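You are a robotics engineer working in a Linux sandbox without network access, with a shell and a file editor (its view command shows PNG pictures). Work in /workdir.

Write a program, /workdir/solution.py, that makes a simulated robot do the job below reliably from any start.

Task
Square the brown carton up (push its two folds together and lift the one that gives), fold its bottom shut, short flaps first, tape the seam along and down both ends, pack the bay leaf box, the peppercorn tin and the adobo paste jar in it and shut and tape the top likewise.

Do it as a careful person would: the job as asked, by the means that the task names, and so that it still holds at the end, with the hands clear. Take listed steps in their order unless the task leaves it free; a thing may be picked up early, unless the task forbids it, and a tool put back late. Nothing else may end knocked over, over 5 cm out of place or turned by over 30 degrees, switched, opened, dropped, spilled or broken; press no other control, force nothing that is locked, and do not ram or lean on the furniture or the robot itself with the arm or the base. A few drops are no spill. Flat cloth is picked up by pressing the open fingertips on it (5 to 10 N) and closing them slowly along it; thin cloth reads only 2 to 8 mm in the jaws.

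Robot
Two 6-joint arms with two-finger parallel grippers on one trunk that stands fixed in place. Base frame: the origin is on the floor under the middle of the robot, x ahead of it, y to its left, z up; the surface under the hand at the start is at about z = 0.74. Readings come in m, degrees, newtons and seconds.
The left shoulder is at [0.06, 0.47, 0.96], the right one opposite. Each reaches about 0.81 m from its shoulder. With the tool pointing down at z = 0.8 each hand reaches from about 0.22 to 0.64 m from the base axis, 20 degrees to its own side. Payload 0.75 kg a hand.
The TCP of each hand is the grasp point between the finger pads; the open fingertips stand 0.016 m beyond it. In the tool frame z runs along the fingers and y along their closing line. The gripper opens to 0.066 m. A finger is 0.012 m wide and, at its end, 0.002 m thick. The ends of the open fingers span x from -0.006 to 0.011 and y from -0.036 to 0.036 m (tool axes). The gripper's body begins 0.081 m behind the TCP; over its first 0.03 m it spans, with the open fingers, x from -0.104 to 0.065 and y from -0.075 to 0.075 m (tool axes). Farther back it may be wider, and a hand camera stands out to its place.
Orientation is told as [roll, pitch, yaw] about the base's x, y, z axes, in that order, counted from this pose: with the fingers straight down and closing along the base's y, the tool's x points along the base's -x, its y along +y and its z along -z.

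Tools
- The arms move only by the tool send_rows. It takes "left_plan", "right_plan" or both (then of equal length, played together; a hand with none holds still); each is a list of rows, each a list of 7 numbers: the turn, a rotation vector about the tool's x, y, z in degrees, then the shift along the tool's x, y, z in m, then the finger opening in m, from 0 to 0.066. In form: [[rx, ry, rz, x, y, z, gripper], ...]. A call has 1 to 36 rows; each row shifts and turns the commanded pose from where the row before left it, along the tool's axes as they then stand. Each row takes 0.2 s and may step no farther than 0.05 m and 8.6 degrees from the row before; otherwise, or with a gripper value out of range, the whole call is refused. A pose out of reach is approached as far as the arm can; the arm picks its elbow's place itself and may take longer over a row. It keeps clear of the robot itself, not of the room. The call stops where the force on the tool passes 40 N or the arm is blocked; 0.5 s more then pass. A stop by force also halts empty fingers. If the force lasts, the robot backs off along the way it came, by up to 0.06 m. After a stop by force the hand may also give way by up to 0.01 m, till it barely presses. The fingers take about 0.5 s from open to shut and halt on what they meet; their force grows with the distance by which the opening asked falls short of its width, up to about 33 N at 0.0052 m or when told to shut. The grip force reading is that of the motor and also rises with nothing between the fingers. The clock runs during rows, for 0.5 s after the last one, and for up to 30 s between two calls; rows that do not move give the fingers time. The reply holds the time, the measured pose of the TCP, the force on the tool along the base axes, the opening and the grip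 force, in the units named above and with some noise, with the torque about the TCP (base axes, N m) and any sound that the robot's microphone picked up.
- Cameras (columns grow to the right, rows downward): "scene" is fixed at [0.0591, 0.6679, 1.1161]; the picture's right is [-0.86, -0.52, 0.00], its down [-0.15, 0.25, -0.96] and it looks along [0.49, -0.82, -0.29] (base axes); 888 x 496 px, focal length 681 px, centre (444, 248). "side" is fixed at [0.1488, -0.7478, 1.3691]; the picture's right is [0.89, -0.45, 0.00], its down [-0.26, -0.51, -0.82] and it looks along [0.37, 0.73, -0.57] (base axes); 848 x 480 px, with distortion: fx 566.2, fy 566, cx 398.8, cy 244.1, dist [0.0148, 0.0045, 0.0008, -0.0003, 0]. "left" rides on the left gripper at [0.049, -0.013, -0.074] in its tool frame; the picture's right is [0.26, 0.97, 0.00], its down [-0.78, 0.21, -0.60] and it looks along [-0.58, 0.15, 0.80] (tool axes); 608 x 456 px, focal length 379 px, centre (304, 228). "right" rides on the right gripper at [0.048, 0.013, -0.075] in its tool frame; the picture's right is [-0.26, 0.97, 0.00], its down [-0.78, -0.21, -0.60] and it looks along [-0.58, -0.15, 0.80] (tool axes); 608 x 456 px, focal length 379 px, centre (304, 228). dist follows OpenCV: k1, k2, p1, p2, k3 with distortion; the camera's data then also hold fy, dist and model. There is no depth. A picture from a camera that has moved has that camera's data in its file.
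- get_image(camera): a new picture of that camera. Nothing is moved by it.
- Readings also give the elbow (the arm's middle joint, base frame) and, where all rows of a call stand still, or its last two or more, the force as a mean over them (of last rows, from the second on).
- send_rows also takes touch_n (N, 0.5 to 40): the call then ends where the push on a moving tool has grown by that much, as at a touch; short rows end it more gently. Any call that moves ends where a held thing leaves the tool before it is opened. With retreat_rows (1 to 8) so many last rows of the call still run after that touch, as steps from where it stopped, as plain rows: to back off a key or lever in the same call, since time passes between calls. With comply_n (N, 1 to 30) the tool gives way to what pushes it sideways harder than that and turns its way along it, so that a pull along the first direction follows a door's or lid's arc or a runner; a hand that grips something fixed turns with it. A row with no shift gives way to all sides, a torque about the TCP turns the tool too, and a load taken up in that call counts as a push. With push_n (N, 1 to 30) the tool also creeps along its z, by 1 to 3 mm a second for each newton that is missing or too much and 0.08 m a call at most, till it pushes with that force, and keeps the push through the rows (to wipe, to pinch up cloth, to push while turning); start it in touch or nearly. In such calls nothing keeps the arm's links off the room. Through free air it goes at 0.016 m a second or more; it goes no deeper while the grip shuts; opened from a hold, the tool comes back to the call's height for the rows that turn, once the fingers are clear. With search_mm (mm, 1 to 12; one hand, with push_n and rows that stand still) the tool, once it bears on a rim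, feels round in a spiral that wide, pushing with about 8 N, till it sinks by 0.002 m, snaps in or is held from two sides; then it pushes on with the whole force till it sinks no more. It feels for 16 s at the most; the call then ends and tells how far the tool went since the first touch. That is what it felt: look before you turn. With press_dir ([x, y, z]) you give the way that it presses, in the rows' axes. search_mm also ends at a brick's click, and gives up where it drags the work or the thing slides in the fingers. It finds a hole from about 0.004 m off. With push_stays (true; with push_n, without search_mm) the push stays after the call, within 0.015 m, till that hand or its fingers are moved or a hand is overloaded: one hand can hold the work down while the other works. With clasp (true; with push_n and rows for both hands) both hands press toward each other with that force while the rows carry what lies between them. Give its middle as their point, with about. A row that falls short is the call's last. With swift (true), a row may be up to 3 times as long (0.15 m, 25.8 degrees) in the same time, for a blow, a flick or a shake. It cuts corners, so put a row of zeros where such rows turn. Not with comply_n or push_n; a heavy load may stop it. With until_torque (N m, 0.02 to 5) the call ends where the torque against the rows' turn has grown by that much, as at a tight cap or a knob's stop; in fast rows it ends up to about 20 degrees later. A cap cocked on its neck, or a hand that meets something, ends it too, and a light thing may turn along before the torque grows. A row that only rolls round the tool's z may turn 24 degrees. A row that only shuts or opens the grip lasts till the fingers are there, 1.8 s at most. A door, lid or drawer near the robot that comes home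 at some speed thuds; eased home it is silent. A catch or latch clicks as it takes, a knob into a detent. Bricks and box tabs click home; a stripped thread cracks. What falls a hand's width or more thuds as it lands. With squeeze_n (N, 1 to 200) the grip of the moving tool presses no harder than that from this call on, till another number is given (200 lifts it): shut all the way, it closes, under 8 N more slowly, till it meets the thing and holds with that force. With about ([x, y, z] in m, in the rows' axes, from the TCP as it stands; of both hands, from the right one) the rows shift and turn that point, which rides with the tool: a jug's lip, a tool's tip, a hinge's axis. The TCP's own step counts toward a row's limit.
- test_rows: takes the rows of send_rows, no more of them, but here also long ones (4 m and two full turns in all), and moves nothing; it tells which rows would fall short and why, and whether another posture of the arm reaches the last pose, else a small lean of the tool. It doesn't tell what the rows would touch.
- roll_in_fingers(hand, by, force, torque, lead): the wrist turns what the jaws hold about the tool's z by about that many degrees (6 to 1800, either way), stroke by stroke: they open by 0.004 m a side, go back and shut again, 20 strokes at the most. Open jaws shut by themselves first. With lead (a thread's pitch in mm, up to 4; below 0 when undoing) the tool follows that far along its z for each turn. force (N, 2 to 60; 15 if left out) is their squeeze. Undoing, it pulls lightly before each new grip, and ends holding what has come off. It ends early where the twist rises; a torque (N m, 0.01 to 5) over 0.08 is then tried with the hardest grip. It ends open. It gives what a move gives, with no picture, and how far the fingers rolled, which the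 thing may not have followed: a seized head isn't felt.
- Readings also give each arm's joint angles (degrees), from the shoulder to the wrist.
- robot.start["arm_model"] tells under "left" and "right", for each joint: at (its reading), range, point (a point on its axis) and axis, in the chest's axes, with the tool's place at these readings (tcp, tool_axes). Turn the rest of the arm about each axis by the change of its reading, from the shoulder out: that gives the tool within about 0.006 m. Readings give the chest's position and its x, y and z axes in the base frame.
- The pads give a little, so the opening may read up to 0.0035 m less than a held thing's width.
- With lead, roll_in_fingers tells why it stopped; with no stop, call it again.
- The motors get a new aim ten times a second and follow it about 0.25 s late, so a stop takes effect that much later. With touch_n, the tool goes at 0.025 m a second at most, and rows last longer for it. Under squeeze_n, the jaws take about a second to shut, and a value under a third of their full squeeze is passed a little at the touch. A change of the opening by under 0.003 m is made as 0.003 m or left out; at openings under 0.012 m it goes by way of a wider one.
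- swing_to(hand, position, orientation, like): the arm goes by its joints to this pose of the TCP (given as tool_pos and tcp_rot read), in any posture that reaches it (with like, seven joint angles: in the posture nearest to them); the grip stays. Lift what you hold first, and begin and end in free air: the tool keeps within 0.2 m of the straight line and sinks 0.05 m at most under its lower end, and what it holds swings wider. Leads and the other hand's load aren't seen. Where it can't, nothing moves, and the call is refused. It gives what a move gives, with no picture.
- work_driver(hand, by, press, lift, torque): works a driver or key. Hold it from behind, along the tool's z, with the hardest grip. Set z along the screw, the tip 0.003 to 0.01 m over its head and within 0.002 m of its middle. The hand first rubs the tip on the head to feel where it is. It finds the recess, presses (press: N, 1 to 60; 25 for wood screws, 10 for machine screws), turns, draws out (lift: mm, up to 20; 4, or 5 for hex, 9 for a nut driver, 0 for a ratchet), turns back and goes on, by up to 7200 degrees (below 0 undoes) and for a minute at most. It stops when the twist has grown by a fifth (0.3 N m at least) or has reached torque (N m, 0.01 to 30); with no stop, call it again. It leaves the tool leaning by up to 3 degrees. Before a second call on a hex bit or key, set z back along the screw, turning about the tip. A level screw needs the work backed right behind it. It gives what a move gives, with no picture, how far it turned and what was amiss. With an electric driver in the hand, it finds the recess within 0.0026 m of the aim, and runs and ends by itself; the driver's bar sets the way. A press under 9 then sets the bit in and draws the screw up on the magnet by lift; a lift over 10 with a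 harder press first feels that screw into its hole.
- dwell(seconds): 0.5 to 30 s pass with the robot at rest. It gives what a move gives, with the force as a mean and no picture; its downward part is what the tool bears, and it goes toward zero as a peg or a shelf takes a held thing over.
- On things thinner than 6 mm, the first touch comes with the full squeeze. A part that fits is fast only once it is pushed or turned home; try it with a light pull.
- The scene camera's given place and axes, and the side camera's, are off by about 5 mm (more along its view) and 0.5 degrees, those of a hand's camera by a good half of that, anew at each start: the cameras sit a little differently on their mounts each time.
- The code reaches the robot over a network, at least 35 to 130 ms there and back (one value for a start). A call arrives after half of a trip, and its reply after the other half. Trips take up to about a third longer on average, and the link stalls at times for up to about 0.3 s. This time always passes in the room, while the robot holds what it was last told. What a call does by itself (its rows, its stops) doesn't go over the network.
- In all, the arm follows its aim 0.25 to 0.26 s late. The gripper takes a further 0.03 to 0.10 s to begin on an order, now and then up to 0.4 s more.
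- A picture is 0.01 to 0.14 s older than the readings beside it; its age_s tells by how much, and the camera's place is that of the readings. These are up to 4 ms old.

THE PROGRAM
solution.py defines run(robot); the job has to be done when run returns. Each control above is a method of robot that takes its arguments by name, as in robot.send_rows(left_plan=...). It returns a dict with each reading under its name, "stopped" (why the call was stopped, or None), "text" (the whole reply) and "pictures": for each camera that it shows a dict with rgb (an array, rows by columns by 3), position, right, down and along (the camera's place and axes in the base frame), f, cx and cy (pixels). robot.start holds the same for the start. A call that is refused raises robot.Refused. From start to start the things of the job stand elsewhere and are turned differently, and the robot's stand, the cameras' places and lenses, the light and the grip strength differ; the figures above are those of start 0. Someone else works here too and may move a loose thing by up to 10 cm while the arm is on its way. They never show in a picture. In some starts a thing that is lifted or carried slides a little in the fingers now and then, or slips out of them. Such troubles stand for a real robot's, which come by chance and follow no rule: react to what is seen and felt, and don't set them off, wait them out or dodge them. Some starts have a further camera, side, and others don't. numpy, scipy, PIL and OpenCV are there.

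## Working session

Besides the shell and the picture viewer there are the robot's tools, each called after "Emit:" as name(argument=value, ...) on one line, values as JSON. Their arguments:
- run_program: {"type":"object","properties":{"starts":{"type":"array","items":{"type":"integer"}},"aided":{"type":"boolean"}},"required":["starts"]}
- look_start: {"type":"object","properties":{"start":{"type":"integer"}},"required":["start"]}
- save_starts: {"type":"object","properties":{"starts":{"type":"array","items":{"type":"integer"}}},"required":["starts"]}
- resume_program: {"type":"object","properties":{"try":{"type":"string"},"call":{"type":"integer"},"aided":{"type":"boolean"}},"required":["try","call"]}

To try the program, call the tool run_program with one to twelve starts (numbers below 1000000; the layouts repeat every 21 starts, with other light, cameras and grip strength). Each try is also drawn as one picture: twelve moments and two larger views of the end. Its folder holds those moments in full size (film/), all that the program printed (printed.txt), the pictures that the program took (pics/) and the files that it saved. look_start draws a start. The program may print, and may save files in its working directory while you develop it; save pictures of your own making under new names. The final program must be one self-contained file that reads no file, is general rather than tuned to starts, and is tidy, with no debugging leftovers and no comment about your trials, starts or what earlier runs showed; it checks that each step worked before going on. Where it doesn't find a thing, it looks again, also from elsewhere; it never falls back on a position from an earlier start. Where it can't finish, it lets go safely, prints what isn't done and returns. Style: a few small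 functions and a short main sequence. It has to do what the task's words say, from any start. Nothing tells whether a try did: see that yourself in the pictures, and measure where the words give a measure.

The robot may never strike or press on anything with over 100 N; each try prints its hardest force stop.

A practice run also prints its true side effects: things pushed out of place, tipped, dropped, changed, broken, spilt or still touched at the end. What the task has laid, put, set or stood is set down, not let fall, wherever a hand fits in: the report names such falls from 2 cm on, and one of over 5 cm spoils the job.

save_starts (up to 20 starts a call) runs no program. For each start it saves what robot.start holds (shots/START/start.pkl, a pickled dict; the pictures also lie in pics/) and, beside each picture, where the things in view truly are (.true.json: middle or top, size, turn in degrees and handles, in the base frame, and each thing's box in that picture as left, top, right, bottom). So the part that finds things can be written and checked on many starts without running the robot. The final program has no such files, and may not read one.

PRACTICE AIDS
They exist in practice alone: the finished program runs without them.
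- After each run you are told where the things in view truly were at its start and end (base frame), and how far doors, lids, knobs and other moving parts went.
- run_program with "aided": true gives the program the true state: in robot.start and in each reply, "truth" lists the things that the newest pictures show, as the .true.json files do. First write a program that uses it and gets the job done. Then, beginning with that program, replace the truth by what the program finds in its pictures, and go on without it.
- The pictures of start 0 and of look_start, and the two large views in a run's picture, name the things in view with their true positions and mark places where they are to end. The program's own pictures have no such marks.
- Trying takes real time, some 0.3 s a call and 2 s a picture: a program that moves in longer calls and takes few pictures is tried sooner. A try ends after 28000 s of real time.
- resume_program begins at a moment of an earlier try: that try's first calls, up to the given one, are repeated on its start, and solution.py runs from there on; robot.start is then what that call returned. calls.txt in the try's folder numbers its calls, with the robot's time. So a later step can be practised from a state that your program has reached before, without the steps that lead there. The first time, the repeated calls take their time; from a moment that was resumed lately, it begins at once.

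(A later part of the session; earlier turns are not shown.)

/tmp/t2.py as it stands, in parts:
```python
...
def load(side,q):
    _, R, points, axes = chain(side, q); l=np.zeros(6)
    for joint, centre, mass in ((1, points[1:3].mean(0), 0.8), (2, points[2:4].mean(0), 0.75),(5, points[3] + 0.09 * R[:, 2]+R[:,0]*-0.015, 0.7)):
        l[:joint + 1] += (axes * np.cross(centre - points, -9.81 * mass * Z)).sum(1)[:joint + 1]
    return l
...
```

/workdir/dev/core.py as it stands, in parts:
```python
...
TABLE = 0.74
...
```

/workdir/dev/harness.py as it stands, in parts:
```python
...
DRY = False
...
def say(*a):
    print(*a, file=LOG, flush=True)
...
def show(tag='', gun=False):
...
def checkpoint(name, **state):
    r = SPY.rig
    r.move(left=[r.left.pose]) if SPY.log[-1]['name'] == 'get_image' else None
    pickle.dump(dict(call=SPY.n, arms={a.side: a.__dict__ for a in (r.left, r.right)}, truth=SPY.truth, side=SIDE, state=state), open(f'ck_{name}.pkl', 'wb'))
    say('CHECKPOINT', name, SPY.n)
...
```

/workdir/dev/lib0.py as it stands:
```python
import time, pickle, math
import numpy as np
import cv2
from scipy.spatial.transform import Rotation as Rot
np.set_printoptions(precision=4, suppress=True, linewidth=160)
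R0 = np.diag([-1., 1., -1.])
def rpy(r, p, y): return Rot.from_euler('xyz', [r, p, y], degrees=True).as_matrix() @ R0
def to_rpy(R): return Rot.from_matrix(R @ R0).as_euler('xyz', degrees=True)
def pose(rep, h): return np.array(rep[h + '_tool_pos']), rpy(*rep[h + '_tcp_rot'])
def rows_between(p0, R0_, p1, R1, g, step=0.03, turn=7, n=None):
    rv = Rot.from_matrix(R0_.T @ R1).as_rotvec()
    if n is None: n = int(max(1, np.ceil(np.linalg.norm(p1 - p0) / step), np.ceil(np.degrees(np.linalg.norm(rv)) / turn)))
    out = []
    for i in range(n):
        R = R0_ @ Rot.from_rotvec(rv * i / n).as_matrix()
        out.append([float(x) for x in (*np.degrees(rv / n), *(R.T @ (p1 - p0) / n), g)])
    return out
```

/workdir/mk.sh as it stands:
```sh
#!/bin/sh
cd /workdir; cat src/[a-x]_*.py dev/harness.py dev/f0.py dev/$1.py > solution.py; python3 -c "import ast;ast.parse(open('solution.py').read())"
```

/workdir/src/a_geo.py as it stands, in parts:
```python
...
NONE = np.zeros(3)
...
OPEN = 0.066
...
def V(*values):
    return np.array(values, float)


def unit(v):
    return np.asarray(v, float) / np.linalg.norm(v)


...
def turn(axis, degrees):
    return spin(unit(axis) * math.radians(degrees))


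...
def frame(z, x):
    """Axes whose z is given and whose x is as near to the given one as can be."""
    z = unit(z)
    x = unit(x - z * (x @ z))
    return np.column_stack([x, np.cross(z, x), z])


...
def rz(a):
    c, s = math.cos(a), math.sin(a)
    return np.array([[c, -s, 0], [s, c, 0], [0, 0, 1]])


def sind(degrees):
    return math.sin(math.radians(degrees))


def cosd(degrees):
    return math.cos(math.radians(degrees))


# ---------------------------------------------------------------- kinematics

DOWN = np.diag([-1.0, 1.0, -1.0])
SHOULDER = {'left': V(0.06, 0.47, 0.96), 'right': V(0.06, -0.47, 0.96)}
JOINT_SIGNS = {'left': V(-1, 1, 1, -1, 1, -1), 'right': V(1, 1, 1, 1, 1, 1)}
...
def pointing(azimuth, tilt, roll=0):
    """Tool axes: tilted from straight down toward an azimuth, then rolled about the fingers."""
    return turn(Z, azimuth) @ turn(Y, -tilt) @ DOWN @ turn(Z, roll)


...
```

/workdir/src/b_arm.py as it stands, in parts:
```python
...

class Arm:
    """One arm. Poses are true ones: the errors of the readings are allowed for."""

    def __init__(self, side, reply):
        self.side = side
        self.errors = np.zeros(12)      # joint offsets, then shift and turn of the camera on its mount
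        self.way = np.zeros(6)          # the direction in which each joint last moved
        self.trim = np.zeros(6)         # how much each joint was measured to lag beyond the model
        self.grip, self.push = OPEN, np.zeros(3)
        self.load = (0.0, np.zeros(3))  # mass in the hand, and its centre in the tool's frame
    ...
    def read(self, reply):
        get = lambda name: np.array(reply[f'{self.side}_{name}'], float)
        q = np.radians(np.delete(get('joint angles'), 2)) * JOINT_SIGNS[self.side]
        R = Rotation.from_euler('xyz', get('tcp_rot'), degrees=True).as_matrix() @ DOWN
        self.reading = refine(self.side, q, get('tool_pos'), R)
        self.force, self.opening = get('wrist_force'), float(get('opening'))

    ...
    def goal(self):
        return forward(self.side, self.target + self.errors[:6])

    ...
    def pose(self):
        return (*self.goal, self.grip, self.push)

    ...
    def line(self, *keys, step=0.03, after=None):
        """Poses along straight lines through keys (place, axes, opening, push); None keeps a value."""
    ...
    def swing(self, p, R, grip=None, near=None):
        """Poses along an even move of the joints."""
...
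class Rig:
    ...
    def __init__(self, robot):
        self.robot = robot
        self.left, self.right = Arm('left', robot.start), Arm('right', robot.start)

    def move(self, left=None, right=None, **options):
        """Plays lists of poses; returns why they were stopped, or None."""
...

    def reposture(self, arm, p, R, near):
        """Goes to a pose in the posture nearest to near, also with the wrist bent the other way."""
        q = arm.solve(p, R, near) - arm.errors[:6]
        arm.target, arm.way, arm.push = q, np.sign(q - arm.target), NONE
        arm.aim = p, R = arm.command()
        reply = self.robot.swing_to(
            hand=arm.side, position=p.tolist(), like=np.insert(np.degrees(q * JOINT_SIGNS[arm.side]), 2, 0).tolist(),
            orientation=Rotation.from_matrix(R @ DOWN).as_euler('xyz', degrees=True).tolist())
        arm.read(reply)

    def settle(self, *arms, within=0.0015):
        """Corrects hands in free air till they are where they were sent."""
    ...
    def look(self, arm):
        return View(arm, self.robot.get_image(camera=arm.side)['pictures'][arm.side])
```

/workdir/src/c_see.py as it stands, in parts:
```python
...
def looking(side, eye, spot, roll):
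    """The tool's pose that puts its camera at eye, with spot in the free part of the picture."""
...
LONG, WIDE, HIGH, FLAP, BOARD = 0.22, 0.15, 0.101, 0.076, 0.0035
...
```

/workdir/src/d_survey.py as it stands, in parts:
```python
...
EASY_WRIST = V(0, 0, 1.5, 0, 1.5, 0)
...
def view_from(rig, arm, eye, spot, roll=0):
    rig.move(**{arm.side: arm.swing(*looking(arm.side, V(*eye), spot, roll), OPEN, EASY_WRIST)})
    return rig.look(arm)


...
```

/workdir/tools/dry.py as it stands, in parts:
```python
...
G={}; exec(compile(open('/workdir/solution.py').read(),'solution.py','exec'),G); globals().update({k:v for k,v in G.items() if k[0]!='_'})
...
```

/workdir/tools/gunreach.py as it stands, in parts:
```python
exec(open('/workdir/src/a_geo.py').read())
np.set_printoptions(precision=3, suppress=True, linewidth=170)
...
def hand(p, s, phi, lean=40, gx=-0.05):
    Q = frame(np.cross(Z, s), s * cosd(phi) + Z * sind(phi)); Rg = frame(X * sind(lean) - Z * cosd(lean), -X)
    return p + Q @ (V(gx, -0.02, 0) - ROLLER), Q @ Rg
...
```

```bash
cd /workdir && for r in 036 037 041 042; do echo == $r; sed -e 's/ o0//g' runs/${r}_start10/log.txt | grep -v pics | cut -c1-150; done; python3 - <<'E'
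import json
for t in json.load(open('shots/0/pics/000_scene.true.json'))['things']:
    if 'flap' not in t['name'] or 'left top' in t['name']: print(t)
E
```

```text
== 036
[162] above t=282 l:e0/0/1 F-2/10/0 r:e1/0/-2 F14/9/2 o48 w 87.4 b 60/62/-0/-0 t 0/-0/1/1 343/-131/866 -107/90
[163] open t=283 l:e0/0/1 F-1/10/0 r:e0/0/-2 F11/8/0 o66 w 87.2 b 60/62/-0/-0 t 0/-0/1/1 342/-133/866 -107/90
[164] z 8 g 66 t=284 l:e0/0/1 F-2/9/2 r:e-0/0/-0 F9/6/8 o64 w 87.2 b 62/64/-0/-0 t 0/-0/1/1 342/-133/866 -107/90
[165] z 4 g 66 t=284 l:e0/0/1 F-1/8/1 r:e0/0/1 F6/4/15 o62 w 87.2 b 63/66/-0/-0 t 0/-0/1/1 342/-133/866 -107/90
[166] z 0 g 66 t=285 l:e0/0/1 F-1/8/1 r:e0/0/3 F-2/-2/20 o60 w 87.3 b 65/67/-0/-0 t 0/-0/1/1 342/-133/866 -107/90
[167] z -4 g 66 t=286 l:e0/0/1 F-0/8/1 r:e2/-0/6 F-1/-2/27 o59 w 87.3 b 66/69/-0/-0 t 0/-0/0/2 343/-134/866 -107/90
[168] z -8 g 63 t=287 l:e0/0/1 F-1/6/1 r:e2/-1/3 F-2/-2/25 o53 w 87.4 b 72/75/-0/-0 t 0/-0/0/2 343/-134/866 -107/90
[169] z -12 g 57 t=288 l:e0/0/1 F-1/8/2 r:e1/-1/-9 F5/3/17 o46 w 87.7 b 85/86/-0/-0 t 0/-0/0/2 343/-135/866 -107/90
[170] z -16 g 50 t=289 l:e0/0/1 F-1/6/1 r:e1/-1/-6 F4/2/17 o46 w 87.6 b 86/87/-0/-0 t 0/-0/0/2 343/-134/866 -107/90
[171] z -20 g 50 t=290 l:e0/0/1 F-0/6/1 r:e1/-1/-3 F3/3/18 o46 w 87.6 b 86/88/-0/-0 t 0/-0/0/2 343/-134/866 -107/90
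[172] z -24 g 50 t=291 l:e0/0/1 F-1/6/0 r:e2/-1/0 F6/4/20 o46 w 87.4 b 87/89/-0/0 t 0/-0/0/2 344/-134/866 -107/90
[173] z -27 g 50 t=292 l:e0/0/1 F-1/6/1 r:e2/-1/3 F8/4/21 o46 w 87.4 b 87/89/-0/1 t 0/-0/0/2 344/-134/866 -107/90
CHECKPOINT wedge 173
[174] long 0 0 t=293 l:e-1/0/-0 F-3/10/1 r:e2/-1/3 F6/2/21 o46 w 87.4 b 87/89/-0/1 t 0/-0/0/2 344/-134/866 -107/90
[175] long 5 3 t=294 l:e-0/-0/-3 F-6/11/0 r:e2/-1/3 F6/3/19 o46 w 87.5 b 87/89/4/1 t 0/-0/0/3 344/-134/866 -107/90
[176] long 10 5 t=295 l:e-1/-1/-7 F-7/12/1 r:e4/-2/3 F6/2/18 o46 w 87.6 b 87/89/8/1 t 0/-0/0/4 345/-135/867 -107/90
[177] long 15 7 t=296 l:e-3/-1/-11 F-9/12/2 r:e5/-2/3 F6/3/16 o46 w 87.7 b 87/89/11/2 t 0/-0/0/4 346/-136/868 -107/90
[178] long 20 7 t=296 l:e-8/-3/-14 F-10/13/3 r:e5/-2/3 F6/3/16 o46 w 87.7 b 87/90/12/2 t 0/-0/0/4 347/-136/868 -107/90
[179] long 27 7 t=297 l:e-15/-6/-16 F-10/15/3 r:e7/-3/2 F7/2/16 o46 w 87.7 b 87/90/13/2 t 0/-0/0/5 348/-136/867 -107/90
[180] long 35 6 t=298 l:e-24/-9/-15 F-12/14/2 r:e7/-3/2 F7/2/15 o46 w 87.8 b 87/90/14/2 t 0/-0/0/6 349/-137/867 -107/90
[181] long 43 5 t=299 l:e-33/-13/-15 F-11/15/3 r:e8/-3/2 F7/2/15 o47 w 87.8 b 87/90/14/2 t 0/-0/0/7 349/-137/867 -107/90
[182] long 52 5 t=300 l:e-40/-17/-16 F-14/15/4 r:e10/-5/2 F8/2/15 o47 w 87.9 b 87/89/14/2 t 0/-0/0/9 351/-140/867 -107/90
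[183] long 61 5 t=301 l:e-47/-18/-18 F-15/17/3 r:e12/-8/2 F8/2/14 o47 w 88.3 b 88/89/10/3 t 0/-0/0/11 353/-143/867 -107/90
[184] long 70 5 t=302 l:e-53/-22/-18 F-16/17/3 r:e13/-9/2 F10/1/14 o47 w 88.8 b 88/90/6/4 t 0/-0/0/12 354/-146/867 -107/91
[186] left off t=306 l:e-1/1/-1 F4/-14/-4 r:e9/-8/2 F7/0/18 o47 w 89.0 b 89/90/2/4 t 0/-0/0/8 350/-145/869 -107/91
[187] out t=309 l:e-1/1/0 F4/-12/-3 r:e-1/0/-4 F-15/-10/-6 o30 w 88.1 b 60/62/2/0 t 0/-0/0/1 342/-140/866 -106/90
CHECKPOINT near 187
== 037
[175] long 0 0 t=293 l:e-2/-1/1 F-4/11/1 r:e2/-1/3 F6/3/20 o46 w 87.4 b 87/89/0/1 t 0/-0/0/2 344/-134/866 -107/90
[176] long 5 3 t=294 l:e-1/-1/-0 F-6/11/1 r:e3/-1/3 F5/3/20 o46 w 87.5 b 87/89/5/1 t 0/-0/0/3 344/-135/867 -107/90
[177] long 10 6 t=295 l:e2/0/-2 F-8/12/2 r:e4/-2/3 F6/1/18 o46 w 87.6 b 87/89/11/1 t 0/-0/0/3 346/-135/867 -107/90
[178] long 15 8.5 t=296 l:e2/1/-4 F-10/12/3 r:e5/-2/3 F6/3/16 o46 w 87.7 b 87/90/15/2 t 0/-0/0/4 347/-136/868 -107/91
[179] long 20 9 t=296 l:e-1/-0/-7 F-9/12/3 r:e6/-3/3 F6/1/16 o46 w 87.8 b 87/90/18/2 t 0/-0/0/4 347/-136/868 -107/91
[180] long 25 9 t=297 l:e-2/-0/-8 F-11/12/4 r:e6/-3/3 F5/2/17 o47 w 87.9 b 88/90/23/2 t 0/-0/0/5 347/-137/868 -107/91
[181] long 30 8 t=298 l:e-3/-1/-9 F-10/13/5 r:e7/-3/3 F7/1/16 o47 w 88.1 b 88/89/27/2 t 0/-0/0/6 349/-137/867 -107/90
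[182] long 36 7 t=299 l:e-4/-1/-8 F-10/14/5 r:e7/-3/2 F6/2/16 o47 w 88.2 b 88/89/34/2 t 0/-0/0/7 349/-138/866 -107/90
[183] long 43 6 t=300 l:e-5/-1/-7 F-9/14/6 r:e7/-3/2 F6/1/15 o47 w 88.3 b 88/89/41/2 t 0/-0/0/7 349/-138/866 -107/90
[184] long 52 5 t=301 l:e-6/-1/-5 F-8/15/5 r:e7/-3/2 F5/2/16 o47 w 88.4 b 88/89/52/2 t 0/-0/0/7 349/-139/866 -107/90
[185] long 61 5 t=302 l:e-5/-2/-7 F-7/13/5 r:e7/-3/2 F5/0/16 o47 w 88.6 b 89/90/66/2 t 0/-0/0/7 349/-139/866 -107/90
[186] long 70 5 t=303 l:e-6/-2/-7 F-6/14/6 r:e7/-3/2 F5/1/16 o48 w 88.8 b 89/90/78/3 t 0/-0/0/7 349/-139/866 -107/90
[188] left off t=307 l:e-0/0/-1 F4/-14/-3 r:e5/-2/2 F3/0/17 o48 w 88.9 b 89/90/39/2 t 0/-0/0/6 347/-139/866 -107/90
[189] out t=310 l:e-0/1/0 F3/-12/-3 r:e-1/-1/-2 F-12/-9/-6 o30 w 89.1 b 86/84/37/1 t 0/-0/0/2 342/-138/866 -107/90
CHECKPOINT near 189
== 041
[195] ready t=317 l:e1/0/2 F-1/10/3 r:e-1/0/1 F1/1/-4 o30 w 89.1 b 86/84/37/1 t 0/-0/0/2 342/-138/866 -107/90
[197] far 5 3 t=319 l:e-4/-4/-1 F-6/10/3 r:e-1/-0/-0 F19/8/4 o30 w 89.1 b 86/84/36/7 t 0/-0/0/1 343/-138/866 -107/90
[198] far 10 5.5 t=320 l:e-4/-4/-1 F-9/12/3 r:e-0/-0/-1 F18/7/6 o31 w 89.1 b 86/84/36/12 t 0/-0/0/1 343/-138/866 -107/90
[199] far 15 7.5 t=321 l:e-3/-3/-1 F-8/12/2 r:e-1/1/-2 F16/5/7 o31 w 89.1 b 86/84/36/19 t 0/-0/0/1 343/-138/866 -107/90
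[200] far 22 6.5 t=322 l:e-2/-3/-1 F-7/6/3 r:e-1/1/-3 F16/6/7 o31 w 89.4 b 86/85/35/26 t 0/-0/-0/2 344/-138/866 -107/90
[201] far 30 5.5 t=323 l:e-2/-3/-1 F-5/6/4 r:e0/1/-3 F17/7/6 o31 w 89.9 b 85/85/35/34 t 0/-0/-0/2 344/-139/866 -108/90
[202] far 40 5 t=324 l:e-2/-3/-2 F-5/5/1 r:e2/-2/-2 F16/8/7 o31 w 89.7 b 86/86/35/41 t 0/-0/1/1 344/-139/866 -108/90
[203] far 50 5 t=325 l:e-3/-4/-1 F-3/1/2 r:e2/-3/-1 F16/6/6 o31 w 89.4 b 86/87/35/51 t 0/-0/1/1 344/-139/866 -108/90
[204] far 60 5 t=326 l:e-3/-4/-1 F-2/-1/-0 r:e-3/-1/-5 F-7/-8/1 o30 w 89.2 b 88/88/35/66 t 0/-0/1/1 343/-139/866 -108/90
[205] far 70 5 t=327 l:e-1/-3/-2 F-3/6/1 r:e-3/-1/-4 F-10/-10/3 o30 w 89.2 b 89/89/35/76 t 0/-0/0/2 345/-139/866 -108/90
[206] far 80 5.5 t=328 l:e-1/-3/-1 F-1/-2/2 r:e-4/-0/-6 F-10/-8/1 o30 w 89.2 b 90/90/35/87 t 0/-0/0/3 346/-139/866 -108/90
[207] far 90 6 t=329 l:e0/-2/-2 F0/-2/0 r:e-2/1/-0 F-3/-2/17 o29 w 89.2 b 90/90/35/90 t 0/-0/-1/4 349/-138/866 -108/90
[208] closed t=330 l:e0/-2/-2 F-0/1/1 r:e-3/-0/-1 F-12/-8/13 w 89.0 b 90/90/35/90 t 0/-0/-2/5 350/-139/866 -108/90
[213] left ready t=340 l:e-1/0/-1 F10/-10/-1 o66 r:e-2/-1/-1 F-8/-6/12 w 89.0 b 90/90/35/90 t 0/-0/-2/6 351/-139/866 -108/90
[214] near 38 1 t=341 l:e-2/-2/-0 F-11/11/-1 o66 r:e-2/-1/-1 F-7/-4/11 w 89.0 b 90/90/39/90 t 0/-0/-2/6 351/-139/866 -108/90
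[215] near 48 2.5 t=342 l:e-2/-2/-2 F-11/11/0 o66 r:e-2/-1/-1 F-6/-4/12 w 89.0 b 90/90/49/90 t 0/-0/-2/6 351/-139/866 -108/90
[216] near 58 3.5 t=343 l:e-1/-1/-2 F-9/10/3 o66 r:e-2/-1/-1 F-7/-4/12 w 89.0 b 90/90/60/90 t 0/-0/-2/6 351/-139/866 -108/90
[217] near 68 4.5 t=344 l:e1/-2/-1 F-1/0/7 o66 r:e-2/-1/-1 F-6/-4/12 w 89.0 b 90/90/70/90 t 0/-0/-2/6 351/-139/866 -108/90
[218] near 78 5.5 t=345 l:e2/-1/-7 F-0/-1/7 o66 r:e-2/-1/-1 F-7/-5/12 w 89.0 b 90/90/87/90 t 0/-0/-2/6 351/-139/866 -108/90
[219] near 90 6 t=346 l:e2/-3/-1 F6/-5/17 o66 r:e-2/-1/-1 F-6/-4/12 w 89.0 b 90/90/90/90 t 0/-0/-2/6 351/-139/866 -108/90
[220] near 90 6 t=347 l:e2/-3/-2 F-8/8/22 o66 r:e-1/-1/-1 F-4/-3/11 w 89.0 b 90/90/90/90 t 0/-0/-2/6 351/-139/866 -108/90
[221] out t=350 l:e5/-1/-1 F-5/8/24 o66 r:e-2/-0/3 F-13/-10/-6 w 89.0 b 90/90/90/85 t 0/-0/-2/6 351/-139/866 -108/90
CHECKPOINT held 223
== 042
[225] press t=355 l:e4/-2/-2 F-4/5/22 o66 r:e-2/-2/-1 F2/2/21 w 89.0 b 90/90/90/90 t 0/-0/-4/8 353/-140/866 -108/90
[226] drag t=357 l:e17/10/-0 F8/-2/15 o66 r:e-8/16/-1 F8/10/8 w 88.7 b 90/90/90/90 t 0/-0/-2/6 350/-139/866 -108/90
[227] drag t=358 l:e26/15/0 F8/-1/14 o66 r:e-9/15/-1 F4/9/9 w 87.4 b 90/90/90/90 t 0/-0/-2/5 347/-156/866 -105/90
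[228] drag t=360 l:e31/17/-0 F0/11/17 o66 r:e-8/9/-1 F5/8/10 w 87.4 b 90/90/90/90 t 0/-0/-1/5 340/-186/866 -98/90
[229] off t=363 l:e21/10/-0 F-2/10/16 o66 r:e-2/-1/0 F1/0/-5 w 87.4 b 90/90/90/90 t 0/-0/4/-0 329/-194/866 -98/90
[ 0.405 -0.208  0.917] [-0.1339 -0.991   0.    ] [-0.0848 -0.0126  0.0073]
[236] shut t=371 l:e21/10/-0 F1/8/15 o66 r:e0/1/-0 F5/1/7 o22 w 87.4 b 90/90/90/90 t 0/-0/4/-0 329/-194/866 -98/90 | gun [0.456, -0.467, 0.769] -7.0 0
[239] lifted t=376 l:e21/10/-0 F1/8/16 o66 r:e0/1/-0 F0/0/-10 o22 w 87.4 b 90/90/90/90 t 0/-0/4/-0 329/-194/866 -98/90 | gun [0.493, -0.475, 0.952] -9
    gun in hand [-0.0423  0.0112  0.039 ] lean 41.0 skew -1.4 roller [-0.1439 -0.0481  0.1273] True
CHECKPOINT gun 240
{'name': 'brown carton', 'centre': [0.483, -0.139, 0.742], 'size': [0.22, 0.101, 0.004], 'yaw': -95.0, 'tilt': 0, 'foot_top_z': [0.74, 0.743], 'box': [405, 327, 470, 349]}
{'name': 'bay leaf box', 'centre': [0.592, 0.153, 0.762], 'size': [0.09, 0.05, 0.036], 'yaw': -111.0, 'tilt': 0, 'foot_top_z': [0.744, 0.78], 'box': [231, 329, 324, 394]}
{'name': 'brown carton inside', 'top': [0.438, -0.135, 0.818], 'size': [0.208, 0.138], 'yaw': -95.0}
{'name': 'peppercorn tin', 'centre': [0.519, 0.186, 0.764], 'size': [0.053, 0.053, 0.041], 'yaw': -115.0, 'tilt': 0, 'foot_top_z': [0.744, 0.785], 'box': [279, 357, 332, 415]}
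{'name': 'adobo paste jar', 'centre': [0.446, 0.219, 0.764], 'size': [0.053, 0.053, 0.041], 'yaw': -115.0, 'tilt': 0, 'foot_top_z': [0.744, 0.785], 'box': [310, 387, 368, 452]}
{'name': 'pink tray', 'centre': [0.519, 0.186, 0.747], 'size': [0.17, 0.26, 0.014], 'yaw': -115.0, 'tilt': 0, 'foot_top_z': [0.74, 0.754], 'box': [195, 336, 436, 493]}
{'name': 'brown carton left wall', 'centre': [0.486, -0.104, 0.748], 'moves': 'turns', 'axis': [-1.0, 0.09, 0.0], 'pivot': [0.479, -0.179, 0.749], 'now': 2.0, 'shut_open': [90.0, 0.0], 'box': [407, 291, 525, 345]}
{'name': 'brown carton back wall', 'centre': [0.47, -0.288, 0.751], 'moves': 'turns', 'axis': [-1.0, 0.09, 0.0], 'pivot': [0.461, -0.398, 0.749], 'now': 178.0, 'shut_open': [90.0, 0.0], 'box': [467, 254, 593, 306]}
{'name': 'brown carton right wall', 'centre': [0.467, -0.324, 0.744], 'moves': 'turns', 'axis': [-1.0, 0.09, 0.0], 'pivot': [0.473, -0.249, 0.743], 'now': 2.0, 'shut_open': [90.0, 0.0]}
{'name': 'brown carton left top flap', 'centre': [0.571, -0.111, 0.748], 'handles': [[0.6, -0.114, 0.748]], 'moves': 'turns', 'axis': [0.09, 1.0, -0.03], 'pivot': [0.532, -0.108, 0.748], 'now': 0.0, 'shut_open': [90.0, 0.0], 'box': [367, 281, 468, 326]}
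```

```bash
cd /workdir && python3 - <<'E'
s=open('src/a_geo.py').read()
s=s.replace('''

# ---------------------------------------------------------------- kinematics
''','''

class Site:
    """A level frame. On the carton, u runs along its length to the right and v away from the robot."""

    def __init__(self, place, yaw):
        self.place, self.yaw, self.axes = np.array(place, float), float(yaw), rz(math.radians(yaw))
        self.u, self.v = self.axes.T[:2]

    def at(self, u, v, z=0):
        return self.place + self.axes @ V(u, v, z)

    def moved(self, u=0, v=0, z=0, yaw=0):
        return Site(self.at(u, v, z), self.yaw + yaw)

    def toward(self, other, share):
        return Site(self.place + (other.place - self.place) * share, self.yaw + (other.yaw - self.yaw) * share)


# ---------------------------------------------------------------- kinematics
''')
open('src/a_geo.py','w').write(s)
s=open('src/b_arm.py').read()
s=s.replace('''class Arm:
''','''TIP = V(0.002, 0, 0.016)


def with_tip(point, axes, grip=0, push=NONE, tip=TIP):
    """The pose (place, axes, opening, push) that has a point of the fingers at a point of the room."""
    return point - axes @ tip, axes, grip, push


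def raised(pose, height):
    return pose[0] + Z * height, pose[1], pose[2], NONE


class Arm:
''',1)
open('src/b_arm.py','w').write(s)
E
cat > src/e_carton.py <<'E'
# ---------------------------------------------------------------- moving and squaring the carton

END = 0.1135                                     # from the carton's middle to the outside of an end wall
MIDDLE = {'lying': 0.0785, 'inverted': 0.126, 'upright': 0.054}    # height of its middle over the table
RIM = 0.051                                      # from its middle to the creases of the flaps


def slide(rig, start, end, u, height, force):
    """Presses both fingertips on the carton and slides it over the table from one site to another."""
    arm = rig.right
    way = np.linalg.norm(end.place - start.place) + 0.1 * math.radians(abs(end.yaw - start.yaw))
    sites = [start.toward(end, t) for t in np.linspace(0, 1, 4 + int(way / 0.008))]
    points = np.array([site.at(u, 0, height) for site in sites])
    drags = np.gradient(points, axis=0)
    drags *= 0.22 * force / (np.linalg.norm(drags, axis=1, keepdims=True) + 1e-4)
    path = [with_tip(point, pointing(site.yaw + 180, 0), OPEN, drag - Z * force)
            for point, site, drag in zip(points, sites, drags)]
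    rig.move(right=arm.swing(*raised(path[0], 0.07)[:3], EASY_WRIST))
    rig.move(right=arm.line(raised(path[0], 0.015)))
    rig.settle(arm)
    rig.move(right=arm.line(raised(path[0], 0), (*path[0][:3], -Z * force), step=0.005))
    show('pressed')
    rig.move(right=path)
    show('slid')
    rig.move(right=arm.line((None, None, None, -Z * force), raised(path[-1], 0), raised(path[-1], 0.06), step=0.015))


def at_left_fold(flat, gap=0, height=-0.001, tilt=25, push=NONE):
    axes = frame(flat.u * sind(tilt) - Z * cosd(tilt), -flat.u)
    return with_tip(flat.at(-0.12 - gap, 0, height), axes, 0, push, V(0.007, 0, 0.016))


def at_right_fold(flat, angle, push=NONE, gap=0, lift=0):
    """The outer finger on the right fold, when the walls have risen by an angle."""
    tilt, depth = np.interp(angle, (30, 75), (25, 16)), np.interp(angle, (12, 45), (-0.0035, 0.004))
    fold = flat.at(0.112 + WIDE * cosd(angle) + gap, 0, 0.005 + WIDE * sind(angle) + lift)
    axes = frame(-flat.u * sind(tilt) - Z * cosd(tilt), -flat.v)
    return with_tip(fold, axes, OPEN, push, V(0.0025, -OPEN / 2, 0.016 - depth))


def squeezing(flat, angle):
    """Both hands pushing the two folds together along the line between them."""
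    force = np.interp(angle, (10, 20, 45, 90), (18, 12, 6, 4))
    push = force * unit(flat.axes @ V(LONG + WIDE * cosd(angle), 0, WIDE * sind(angle)))
    return (at_left_fold(flat, tilt=np.interp(angle, (30, 75), (25, 38)), push=flat.u * (push @ flat.u) - Z),
            at_right_fold(flat, angle, -push, lift=np.interp(angle, (15, 60), (0, -0.003))))


def square(rig, flat):
    """Opens the flat carton, and bends it past square so that it springs back to square."""
    left, right = rig.left, rig.right
    rig.move(left=left.swing(*at_left_fold(flat, 0.01, 0.09)[:3], EASY_WRIST),
             right=right.swing(*at_right_fold(flat, 0, gap=0.012, lift=0.09)[:3], EASY_WRIST))
    rig.go(at_left_fold(flat, 0.008, 0.012), at_right_fold(flat, 0, gap=0.012, lift=0.02), 0.02)
    rig.settle(left, right)
    rig.go(at_left_fold(flat, 0.008, push=-Z), at_right_fold(flat, 0, gap=0.012), 0.005)
    flat = flat.moved(u=-0.008)
    rig.go(None, at_right_fold(flat, 0), 0.005)
    rig.go(*squeezing(flat, 0))
    show('in')
    for angles in (np.arange(2, 31, 2), np.arange(33, 85, 3)):
        rig.move(*zip(*[squeezing(flat, angle) for angle in angles]))
        show('arc')
    pressing = lambda angle: at_right_fold(flat, angle, lift=-0.004, push=(
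        -Z * np.interp(angle, (85, 95, 105, 120), (10, 7, 4, 2.5)) - flat.u * np.interp(angle, (85, 105), (2, 0))))
    rig.go(None, pressing(84))
    show('press')
    rig.move(left=left.line(at_left_fold(flat, 0.02, 0.008, 38), at_left_fold(flat, 0.07, 0.07, 38),
                            at_left_fold(flat, 0.15, 0.16, 38)))
    rig.move(right=[pressing(angle) for angle in range(87, 139, 3)])
    show('over')
    rig.move(right=[at_right_fold(flat, angle, lift=0.002) for angle in range(135, 89, -3)])
    rig.move(right=right.line(at_right_fold(flat, 90, gap=0.004, lift=0.01),
                              at_right_fold(flat, 90, gap=0.02, lift=0.07), step=0.012))
    show('free')
    return flat


def clasping(site, height, angle, offset, roll, gap=0, force=0):
    """Both hands on the end walls of a carton that is turned by an angle about its length."""
    axes = site.axes @ turn(X, angle)
    middle = site.at(0, 0, height) + axes @ offset
    left = frame(site.u * cosd(22) - Z * sind(22), -site.v)
    right = axes @ turn(X, roll) @ frame(-X * cosd(10) - Z * sind(10), -Z)
    return (with_tip(middle - site.u * (END + gap), left, 0, site.u * force, V(0.002, 0, 0.0165)),
            with_tip(middle + site.u * (END + gap), right, 0.054, -site.u * force, V(0.004, 0, 0.0165)))


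TUMBLES = {     # turn about the length, where it is clasped, roll of the right hand, and how it lies then
    'lying': (-90, V(0, -0.02, 0.03), 0, 'inverted'),
    'inverted': (90, V(0, 0.03, 0.018), -90, 'lying'),
    'again': (90, V(0, 0.03, 0.03), -90, 'upright')}


def tumble(rig, start, end, lie, how):
    """Clasps the carton by its end walls, lifts it, gives it a quarter turn and sets it down."""
    angle, offset, roll, after = TUMBLES[how]
    before = lambda gap, force=0: clasping(start, MIDDLE[lie], 0, offset, roll, gap, force)
    done = lambda gap, force=0: clasping(end, MIDDLE[after], angle, offset, roll, gap, force)
    rig.move(*[arm.swing(*raised(pose, 0.1)[:3], near) for arm, pose, near in
               zip(rig.arms, before(0.06), (EASY_WRIST, V(0, 0, 1.5, 1.5, 1.5, 0)))])
    rig.go(*before(0.02))
    rig.settle(*rig.arms)
    show('beside')
    rig.go(*before(0), 0.007)
    rig.go(*before(0, 10))
    show('clasp')
    path = [(start, height, 0) for height in np.linspace(MIDDLE[lie], 0.17, 10)[1:]]
    path += [(start.toward(end, t), 0.17, angle * t) for t in np.linspace(0, 1, 19)[1:]]
    rig.move(*zip(*[clasping(*stage, offset, roll, 0, 10) for stage in path]))
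    show('turned')
    rig.go(*done(0, 10), 0.007)
    show('down')
    rig.go(*done(0))
    rig.go(*done(0.025), 0.007)
    rig.go(*[raised(pose, 0.1) for pose in done(0.06)])
    show('free')
    return after


E
cat > src/f_flaps.py <<'E'
# ---------------------------------------------------------------- folding the flaps

def on_flap(rim, inward, angle, radius, along=0):
    """A point on the outer face of the flap that folds toward inward, and the way a push folds it."""
    is_short = abs(inward @ rim.u) > 0.5
    hinge = rim.at(0, along, -0.0037) - inward * 0.111 if is_short else rim.at(along, 0) - inward * 0.076
    normal = inward * cosd(angle) - Z * sind(angle)
    return hinge + (inward * sind(angle) + Z * cosd(angle)) * radius - normal * 0.002, normal


def crease_force(angle):
    """The push near its edge that a new long flap takes; a short one takes two thirds of it."""
    return np.interp(angle, (0, 15, 25, 36, 52), (0, 8, 8, 6.5, 5))


def pad_on(point, inward, across, push=NONE, lean=0, gap=0.03):
    """Fingers down, with the end of the outer pad on a flap."""
    axes = frame(-inward * sind(lean) - Z * cosd(lean), across)
    return with_tip(point + (inward * cosd(lean) - Z * sind(lean)) * gap / 2, axes, gap, push)


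def left_on_short(rim, angle, share=1):
    point, normal = on_flap(rim, rim.u, angle, np.interp(angle, (20, 80), (0.058, 0.05)))
    return with_tip(point, pointing(rim.yaw, 66), 0, normal * 0.62 * crease_force(angle) * share)


def right_on_short(rim, inward, angle, share=1):
    point, normal = on_flap(rim, inward, angle, np.interp(angle, (30, 90), (0.062, 0.05)), 0.01)
    return pad_on(point, inward, -rim.v, normal * 0.62 * crease_force(angle) * share)


def fold_short_flaps(rig, rim):
    """Folds both at once, so that the light carton stays put, then bends each past level."""
    left, right = rig.left, rig.right
    both = lambda angle, share=1: (left_on_short(rim, angle, share), right_on_short(rim, -rim.u, angle, share))
    rig.move(*[arm.swing(*raised(pose, 0.06)[:3], EASY_WRIST) for arm, pose in zip(rig.arms, both(-18))])
    rig.go(*both(-18))
    rig.settle(left, right)
    show('ready')
    for angles in (np.arange(-12, 31, 3), np.arange(33, 81, 3)):
        rig.move(*zip(*[both(angle) for angle in angles]))
        show('short')
    rig.move(left=[left_on_short(rim, angle, 0) for angle in range(72, 0, -8)])
    rig.go(raised(left_on_short(rim.moved(u=-0.1), 0), 0.05), None)
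    show('left off')
    for inward, first in ((-rim.u, 81), (rim.u, 24)):
        if first < 80:
            start = right_on_short(rim, inward, first, 0)
            rig.move(right=right.line(raised(start, 0.04), start, step=0.02))
        rig.move(right=[right_on_short(rim, inward, angle, np.interp(angle, (40, 80), (0, 1.2)))
                        for angle in range(first, 116, 4)])
        show('deep')
        rig.move(right=[right_on_short(rim, inward, angle, 0) for angle in range(105, 40, -8)])
        rig.go(None, raised(right_on_short(rim, inward, 45, 0), 0.06))
        show('back')


def wedging(rim, depth, grip, force=0):
    axes = frame(-Z * cosd(7) - rim.v * sind(7), -rim.v)
    return with_tip(rim.at(0, 0.028, -depth), axes, grip, -Z * force)


def left_on_near(rim, angle, share=1):
    point, normal = on_flap(rim, rim.v, angle, 0.063, -0.008)
    axes = pointing(-42, np.interp(angle, (0, 40, 70), (68, 62, 58)))
    return with_tip(point, axes, 0, normal * 1.1 * crease_force(angle) * share)


def fold_near_flap(rig, rim):
    """The right hand's fingers, wedged between the short flaps, hold them down till the near flap traps them."""
    left, right = rig.left, rig.right
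    rig.move(left=left.swing(*raised(left_on_near(rim, -30), 0.1)[:3], EASY_WRIST),
             right=right.swing(*wedging(rim, -0.12, 0.048)[:3], EASY_WRIST))
    rig.move(left=left.line(left_on_near(rim, -20)),
             right=right.line(wedging(rim, -0.035, 0.048), wedging(rim, -0.012, 0.048)))
    rig.settle(left, right)
    grip = OPEN
    rig.go(None, wedging(rim, -0.012, grip))
    show('open')
    for depth in np.arange(-0.008, 0.029, 0.004):
        if right.opening < grip - 0.007:
            grip = right.opening + 0.004
        rig.go(None, wedging(rim, depth, grip, np.interp(depth, (-0.008, -0.004, 0.004, 0.012, 0.028), (4, 8, 11, 10, 5))))
        show('wedge')
    for angles in (np.arange(-15, 31, 2.5), np.arange(33, 73, 3)):
        rig.move(left=[left_on_near(rim, angle) for angle in angles])
        show('near')
    rig.move(left=[left_on_near(rim, angle, 0) for angle in range(65, -11, -6)])
    rig.move(right=right.line(wedging(rim, 0.022, 0.03), wedging(rim, -0.11, 0.03), step=0.012))
    show('out')


def bracing(rim, gap=0, force=0):
    return with_tip(rim.at(-0.012, -0.0775 - gap, -0.012), pointing(-42, 68), 0, rim.v * force)


def right_on_far(rim, angle, gap=0.03):
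    point, normal = on_flap(rim, -rim.v, angle, np.interp(angle, (50, 90), (0.064, 0.052)), -0.005)
    push = normal * 0.9 * crease_force(angle) - Z * np.interp(angle, (0, 15, 45, 80, 90), (0, 4, 1, 1, 3.5))
    return pad_on(point, -rim.v, -rim.u, push, np.interp(angle, (50, 80), (0, -12)), gap)


def holding(rim, angle=90, down=8):
    """The left hand's near finger on the near flap; when that is level, its far finger is on the far flap."""
    point, normal = on_flap(rim, rim.v, angle, np.interp(angle, (40, 90), (0.062, 0.047)), -0.085)
    axes = pointing(rim.yaw + 20, 48)
    push = normal * np.interp(angle, (30, 90), (0, 6)) - Z * down
    return with_tip(point, axes, OPEN, push, V(0.007, -OPEN / 2, 0.016))


def fold_long_flaps(rig, rim):
    """Folds the far flap against the bracing left hand, which then shuts the near one and holds both."""
    left, right = rig.left, rig.right
    above = raised(right_on_far(rim, -10), 0.04)
    rig.move(left=left.line(bracing(rim, 0.02)), right=right.line(above, right_on_far(rim, -10)))
    rig.settle(left, right)
    rig.go(bracing(rim), right_on_far(rim, 0), 0.007)
    show('braced')
    for angles in (np.arange(2.5, 31, 2.5), np.arange(33, 91, 3)):
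        rig.move([bracing(rim, 0, 0.9 * crease_force(angle) * cosd(angle)) for angle in angles],
                 [right_on_far(rim, angle) for angle in angles])
        show('far')
    rig.go(None, right_on_far(rim, 90, 0), 0.005)
    away = bracing(rim, 0.03)
    rig.move(left=left.line(away, (away[0] + V(0, 0.12, 0.12),)))
    ready = holding(rim, 25, 0)
    rig.move(left=left.swing(ready[0] + V(0, 0.06, 0.08), ready[1], OPEN, EASY_WRIST))
    rig.move(left=left.line(raised(ready, 0.03), ready))
    rig.settle(left)
    show('left ready')
    rig.move(left=[holding(rim, angle, 0) for angle in range(27, 91, 3)])
    rig.go(holding(rim), None)
    show('held')
    rig.move(right=right.line(raised(right.pose, 0), raised(right.pose, 0.1), step=0.012))
    show('out')


E
cat > src/g_tape.py <<'E'
# ---------------------------------------------------------------- taping

ROLLER, HANDLE = V(0.141, -0.0505, 0), V(-0.048, -0.02, 0)      # in the gun's frame
GUN_LOAD = (0.48, V(-0.055, 0.015, 0.04))


def pivoting(gun, angle, grip=0):
    """The hand on the handle when the gun is raised by an angle about its nose, which rests on the table."""
    return gun.at(*HANDLE) + gun.axes @ V(1 - cosd(angle), 0, sind(angle)) * 0.19, gun.axes @ DOWN, grip, NONE


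def take_gun(rig, gun):
    """Grips the handle from above and lets the gun swing in the fingers till it bears on the hand."""
    arm, grasp = rig.right, pivoting(gun, 0, 0.05)
    rig.move(right=arm.swing(*raised(grasp, 0.12)[:3], EASY_WRIST))
    rig.go(None, raised(grasp, 0.04))
    rig.settle(arm)
    rig.go(None, grasp, 0.012)
    rig.settle(arm)
    rig.move(right=[pivoting(gun, 0)] * 3)
    show('shut', 1)
    arm.load = (0.25, NONE)
    rig.move(right=[pivoting(gun, angle) for angle in range(4, 41, 4)])
    arm.load = GUN_LOAD
    rig.go(None, raised(arm.pose, 0.1), 0.015)


def lay_gun_down(rig, gun):
    arm = rig.right
    arm.lever = NONE
    rig.move(right=arm.swing(*raised(pivoting(gun, 44), 0.1)[:3], EASY_WRIST))
    rig.go(None, raised(pivoting(gun, 44), 0.02), 0.02)
    rig.settle(arm)
    rig.go(None, pivoting(gun, 44), 0.007)
    arm.load = (0.25, NONE)
    rig.move(right=[pivoting(gun, angle) for angle in range(41, -1, -3)])
    arm.load = (0, NONE)
    rig.go(None, pivoting(gun, 0))
    show('laid', 1)
    rig.move(right=[pivoting(gun, 0, 0.05)] * 3)
    rig.go(None, raised(arm.pose, 0.14), 0.02)


def rolling(rim, held, u, z, push=NONE):
    """The hand's pose for the gun, nose down, with its roller over the seam's line."""
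    origin, axes = held
    tool = frame(-rim.v, -Z * cosd(2) + rim.u * sind(2)) @ axes.T
    return with_tip(rim.at(u, 0, z), tool, 0, push, origin + axes @ ROLLER)


def tape_half(rig, rim, held):
    """Rolls tape up the right end wall and along the seam to past its middle."""
    arm = rig.right
    arm.lever = held[0] + held[1] @ ROLLER
    at = lambda *where: rolling(rim, held, *where)
    rig.move(right=arm.swing(*at(0.2, 0.04)[:3], EASY_WRIST))
    rig.go(None, at(0.145, -0.045), 0.02)
    rig.settle(arm)
    rig.move(right=arm.line(at(0.132, -0.045), at(0.1255, -0.045, -9 * rim.u), step=0.005))
    show('wall', 1)
    rig.go(None, at(0.1255, -0.018, Z - 9 * rim.u), 0.004)
    show('up', 1)
    rig.go(None, at(0.145, -0.018), 0.006)
    rig.move(right=arm.line(at(0.145, 0.03), at(0.105, 0.03), step=0.02))
    rig.settle(arm)
    rig.go(None, at(0.105, 0.014, -6 * Z), 0.005)
    show('top', 1)
    rig.go(None, at(-0.02, 0.014, -rim.u - 6 * Z), 0.006)
    show('rolled', 1)
    rig.move(right=arm.line(at(-0.02, 0.03), at(0.02, 0.07), at(0.2, 0.07), step=0.015))
    show('off', 1)


def take_hold(rig, rim):
    arm = rig.left
    rig.move(left=arm.swing(*raised(holding(rim), 0.08)[:3], EASY_WRIST))
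    rig.go(raised(holding(rim), 0.015), None)
    rig.settle(arm)
    rig.go(holding(rim), None, 0.005)


def let_go(rig, rim):
    rig.move(left=rig.left.line(raised(holding(rim), 0), raised(holding(rim.moved(u=-0.06)), 0.08), step=0.015))


E
python3 - <<'E'
s=open('/workdir/src/b_arm.py').read()
s=s.replace('''        self.left, self.right = Arm('left', robot.start), Arm('right', robot.start)
''','''        self.arms = self.left, self.right = Arm('left', robot.start), Arm('right', robot.start)
''')
s=s.replace('''    def reposture(''','''    def go(self, left, right, step=0.03):
        """Moves each hand that is given a pose there along a straight line."""
        return self.move(*[pose and arm.line(pose, step=step) for arm, pose in zip(self.arms, (left, right))])

    def reposture(''')
open('/workdir/src/b_arm.py','w').write(s)
E
```

```text
(no output)
```

```bash
cd /workdir && mkdir -p old && mv dev/e*.py dev/f0.py dev/core.py dev/drv*.py dev/lib0.py old/ && cat > dev/f0.py <<'E'
def truth_site(site):
    if DRY: return site
    g = lambda n: V(*SPY.truth[n]['centre']); c = (g('left wall') + g('right wall')) / 2; d = g('right wall') - g('left wall')
    if d @ site.u < 0: d = -d
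    return Site(V(*c[:2], TABLE), site.yaw + math.degrees(math.atan2(d @ site.v, d @ site.u)))
EYES = {'left': V(-0.14, 0.26, 0.34), 'right': V(-0.09, -0.32, 0.34)}
def eye_pose(arm, site, height):
    d = EYES[arm.side]; return looking(arm.side, site.place + d, site.at(0, 0, height), math.degrees(math.atan2(-d[1], -d[0])))
def see_box(rig, site, height, arms=None):
    arms = arms or rig.arms
    rig.move(**{a.side: a.swing(*eye_pose(a, site, height), OPEN, EASY_WRIST) for a in arms})
    for a in arms: rig.look(a)
    new = truth_site(site); show('seen'); say('      box', new.place[:2], '%.1f' % new.yaw, 'off', (site.axes.T @ (new.place - site.place) * 1000).round()[:2], '%.1f' % (new.yaw - site.yaw)); return new
def see_gun(rig, gun):
    view_from(rig, rig.right, gun.place + V(-0.06, 0, 0.3), gun.place, 0)
    if DRY: return gun
    t = SPY.truth['red tape gun']; say('      gun', t['centre'], t['yaw'], t['tilt']); return Site(t['centre'], t['yaw'])
def see_held(rig, lean=41):
    R = rig.right; R_ = rig.look(R)
    if DRY: G = frame(X * sind(lean) - Z * cosd(lean), -X).T; return -G @ HANDLE, G
    t = SPY.truth['red tape gun']; p, A = R.at; a, b = A.T @ (V(*t['centre']) - p), A.T @ (V(*t['handles'][0]) - p)
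    d = unit(a - b); z = unit(np.cross(d, Y)); G = frame(z, d) @ turn(Z, -math.degrees(math.atan2(18, 93.5)))
    say('    gun in hand', a, 'lean %.1f skew %.1f' % (math.degrees(math.atan2(G[2, 0], -G[0, 0])), math.degrees(math.asin(G[1, 0]))), 'roller', a + G @ ROLLER, t['call'] == SPY.n)
    return a, G
class State: pass
def stages(rig, todo, state):
    S = State(); S.__dict__.update({k: Site(*v[1:]) if isinstance(v, tuple) and v[0] == 'site' else v for k, v in state.items()})
    names = [n for n, _ in todo]; first = names.index(RESUME[1]) + 1 if RESUME and RESUME[1] in names else 0
    for name, f in todo[first:]:
        f(S); checkpoint(name, **{k: ('site', v.place, v.yaw) if isinstance(v, Site) else v for k, v in S.__dict__.items()})
        if name == STOP and not DRY: break
STOP = None
E
cat > dev/e20.py <<'E'
RESUME = ('008_start10', 'cal'); STOP = 'b_held'
WORK = Site(V(0.41, -0.18, TABLE), -98)
def main(rig, L, R, **state):
    def st_slide(S):
        flat = Site(S.o, S.yaw); goal = Site(V(0.40, -0.11, TABLE), -95)
        t = SPY.truth.get('red tape gun'); S.gun = Site(t['centre'], t['yaw']) if t else Site(V(0.456, -0.5, 0.769), -9)
        slide(rig, flat, goal, 0.075, 0.009, 12)
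        view_from(rig, R, (0.3, -0.22, 1.08), goal.at(0.07, 0), 90)
        S.flat = goal if DRY else Site(V(*SPY.truth['brown carton']['centre'][:2], TABLE), SPY.truth['brown carton']['yaw']); say(S.flat.place, S.flat.yaw)
    def st_square(S): S.box = see_box(rig, square(rig, S.flat), 0.08)
    def st_turn(S): tumble(rig, S.box, WORK, 'lying', 'lying'); S.box = see_box(rig, WORK, 0.126)
    def face(p, h):
        rim = lambda S: S.box.moved(z=h)
        def short(S): fold_short_flaps(rig, rim(S)); S.box = see_box(rig, S.box, h - 0.05)
        def near(S): fold_near_flap(rig, rim(S)); S.box = truth_site(S.box)
        def held(S): fold_long_flaps(rig, rim(S)); S.box = see_box(rig, S.box, h - 0.05, [R])
        def gun(S): S.gun = see_gun(rig, S.gun); take_gun(rig, S.gun); S.held = see_held(rig)
        def tape(S): tape_half(rig, rim(S), S.held); let_go(rig, rim(S))
        def down(S): lay_gun_down(rig, S.gun); S.box = see_box(rig, S.box, h - 0.05)
        def spin_(S): slide(rig, S.box, WORK.moved(yaw=-180), 0.095, h + 0.002, 15); S.box = see_box(rig, WORK, h - 0.05)
        def hold(S): take_hold(rig, rim(S))
        return [(p + n, f) for n, f in (('short', short), ('near', near), ('held', held), ('gun', gun), ('tape', tape), ('down', down), ('spin', spin_), ('hold', hold), ('gun2', gun), ('tape2', tape), ('down2', down))]
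    def st_turn2(S): tumble(rig, S.box, WORK, 'inverted', 'inverted'); S.box = see_box(rig, WORK, 0.08)
    def st_turn3(S): tumble(rig, S.box, WORK, 'lying', 'again'); S.box = see_box(rig, WORK, 0.08)
    stages(rig, [('slid', st_slide), ('sq', st_square), ('inv', st_turn), *face('b_', 0.177), ('side', st_turn2), ('upright', st_turn3), *face('t_', 0.105)], state)
E
./mk.sh e20 && python3 tools/dry.py 10 v | cut -c1-130 | awk '{ if ($0 ~ /span/) { split($0,a," "); if (a[5]>0.56 || a[7]<0.18 || a[15]<25 || a[17]>12) print } else print }' | head -70; tail -5 /tmp/dry_start10/log.txt
```

```text
75 729 r span 0.582 wx 0.42 wz 1.19 79>54 0>-0 89>92 41>52 min|j5| 89 jump 8
76 730 r span 0.565 wx 0.43 wz 1.11 54>72 0>0 92>76 52>50 min|j5| 76 jump 2
78 298 r span 0.573 wx 0.43 wz 1.20 61>49 0>-0 88>99 51>51 min|j5| 88 jump 6
79 979 r span 0.566 wx 0.32 wz 1.21 49>118 0>29 99>79 51>-105 min|j5| 79 jump 10
83 752 l span 0.538 wx 0.15 wz 1.15 79>66 0>63 61>39 15>-72 min|j5| 39 jump 9
83 752 r span 0.573 wx 0.33 wz 1.22 118>49 29>5 79>107 -105>44 min|j5| 79 jump 9
84 754 l span 0.531 wx 0.16 wz 1.06 66>75 63>82 39>33 -72>-95 min|j5| 33 jump 6
96 766 l span 0.544 wx 0.17 wz 1.06 75>64 82>62 33>31 -95>-73 min|j5| 31 jump 2
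97 766 l span 0.563 wx 0.23 wz 1.05 64>55 62>47 31>32 -73>-58 min|j5| 31 jump 2
98 768 l span 0.561 wx 0.18 wz 1.06 55>73 47>80 32>32 -58>-93 min|j5| 31 jump 4
99 769 r span 0.568 wx 0.47 wz 1.11 75>52 5>5 79>104 42>44 min|j5| 79 jump 3
100 795 l span 0.514 wx 0.17 wz 0.99 73>79 80>97 32>33 -93>-113 min|j5| 32 jump 7
100 795 r span 0.579 wx 0.47 wz 1.20 52>56 5>-0 104>92 44>132 min|j5| 92 jump 6
101 298 l span 0.511 wx 0.17 wz 0.99 79>76 97>97 33>31 -113>-112 min|j5| 31 jump 1
105 805 l span 0.500 wx 0.16 wz 0.99 76>106 97>92 31>31 -112>-106 min|j5| 31 jump 6
106 807 l span 0.521 wx 0.17 wz 1.11 106>73 92>-31 31>47 -106>43 min|j5| 31 jump 10
110 814 r span 0.573 wx 0.48 wz 1.13 68>49 8>8 89>108 131>134 min|j5| 89 jump 3
111 979 r span 0.569 wx 0.32 wz 1.21 49>118 8>29 108>79 134>-105 min|j5| 79 jump 8
150 585 r span 0.577 wx 0.42 wz 1.13 59>47 0>-0 84>96 144>144 min|j5| 84 jump 4
151 979 r span 0.573 wx 0.32 wz 1.20 47>118 0>29 96>79 144>-105 min|j5| 79 jump 9
   unreachable right [ 0.3623 -0.3036  0.8308] span 0.292
^^^^^^^^^^^^^^^^^^
  File "solution.py", line 233, in row
    q = self.solve(p, R) - self.errors[:6]
        ~~~~~~~~~~^^^^^^
  File "solution.py", line 219, in solve
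    raise Trouble(f'the {self.side} hand cannot reach {np.round(p, 3)}')
Trouble: the right hand cannot reach [ 0.362 -0.304  0.831]

10 Trouble: the right hand cannot reach [ 0.362 -0.304  0.831] 355.4000000000001
        ~~~~~~~~~~^^^^^^
  File "solution.py", line 219, in solve
    raise Trouble(f'the {self.side} hand cannot reach {np.round(p, 3)}')
Trouble: the right hand cannot reach [ 0.362 -0.304  0.831]
```

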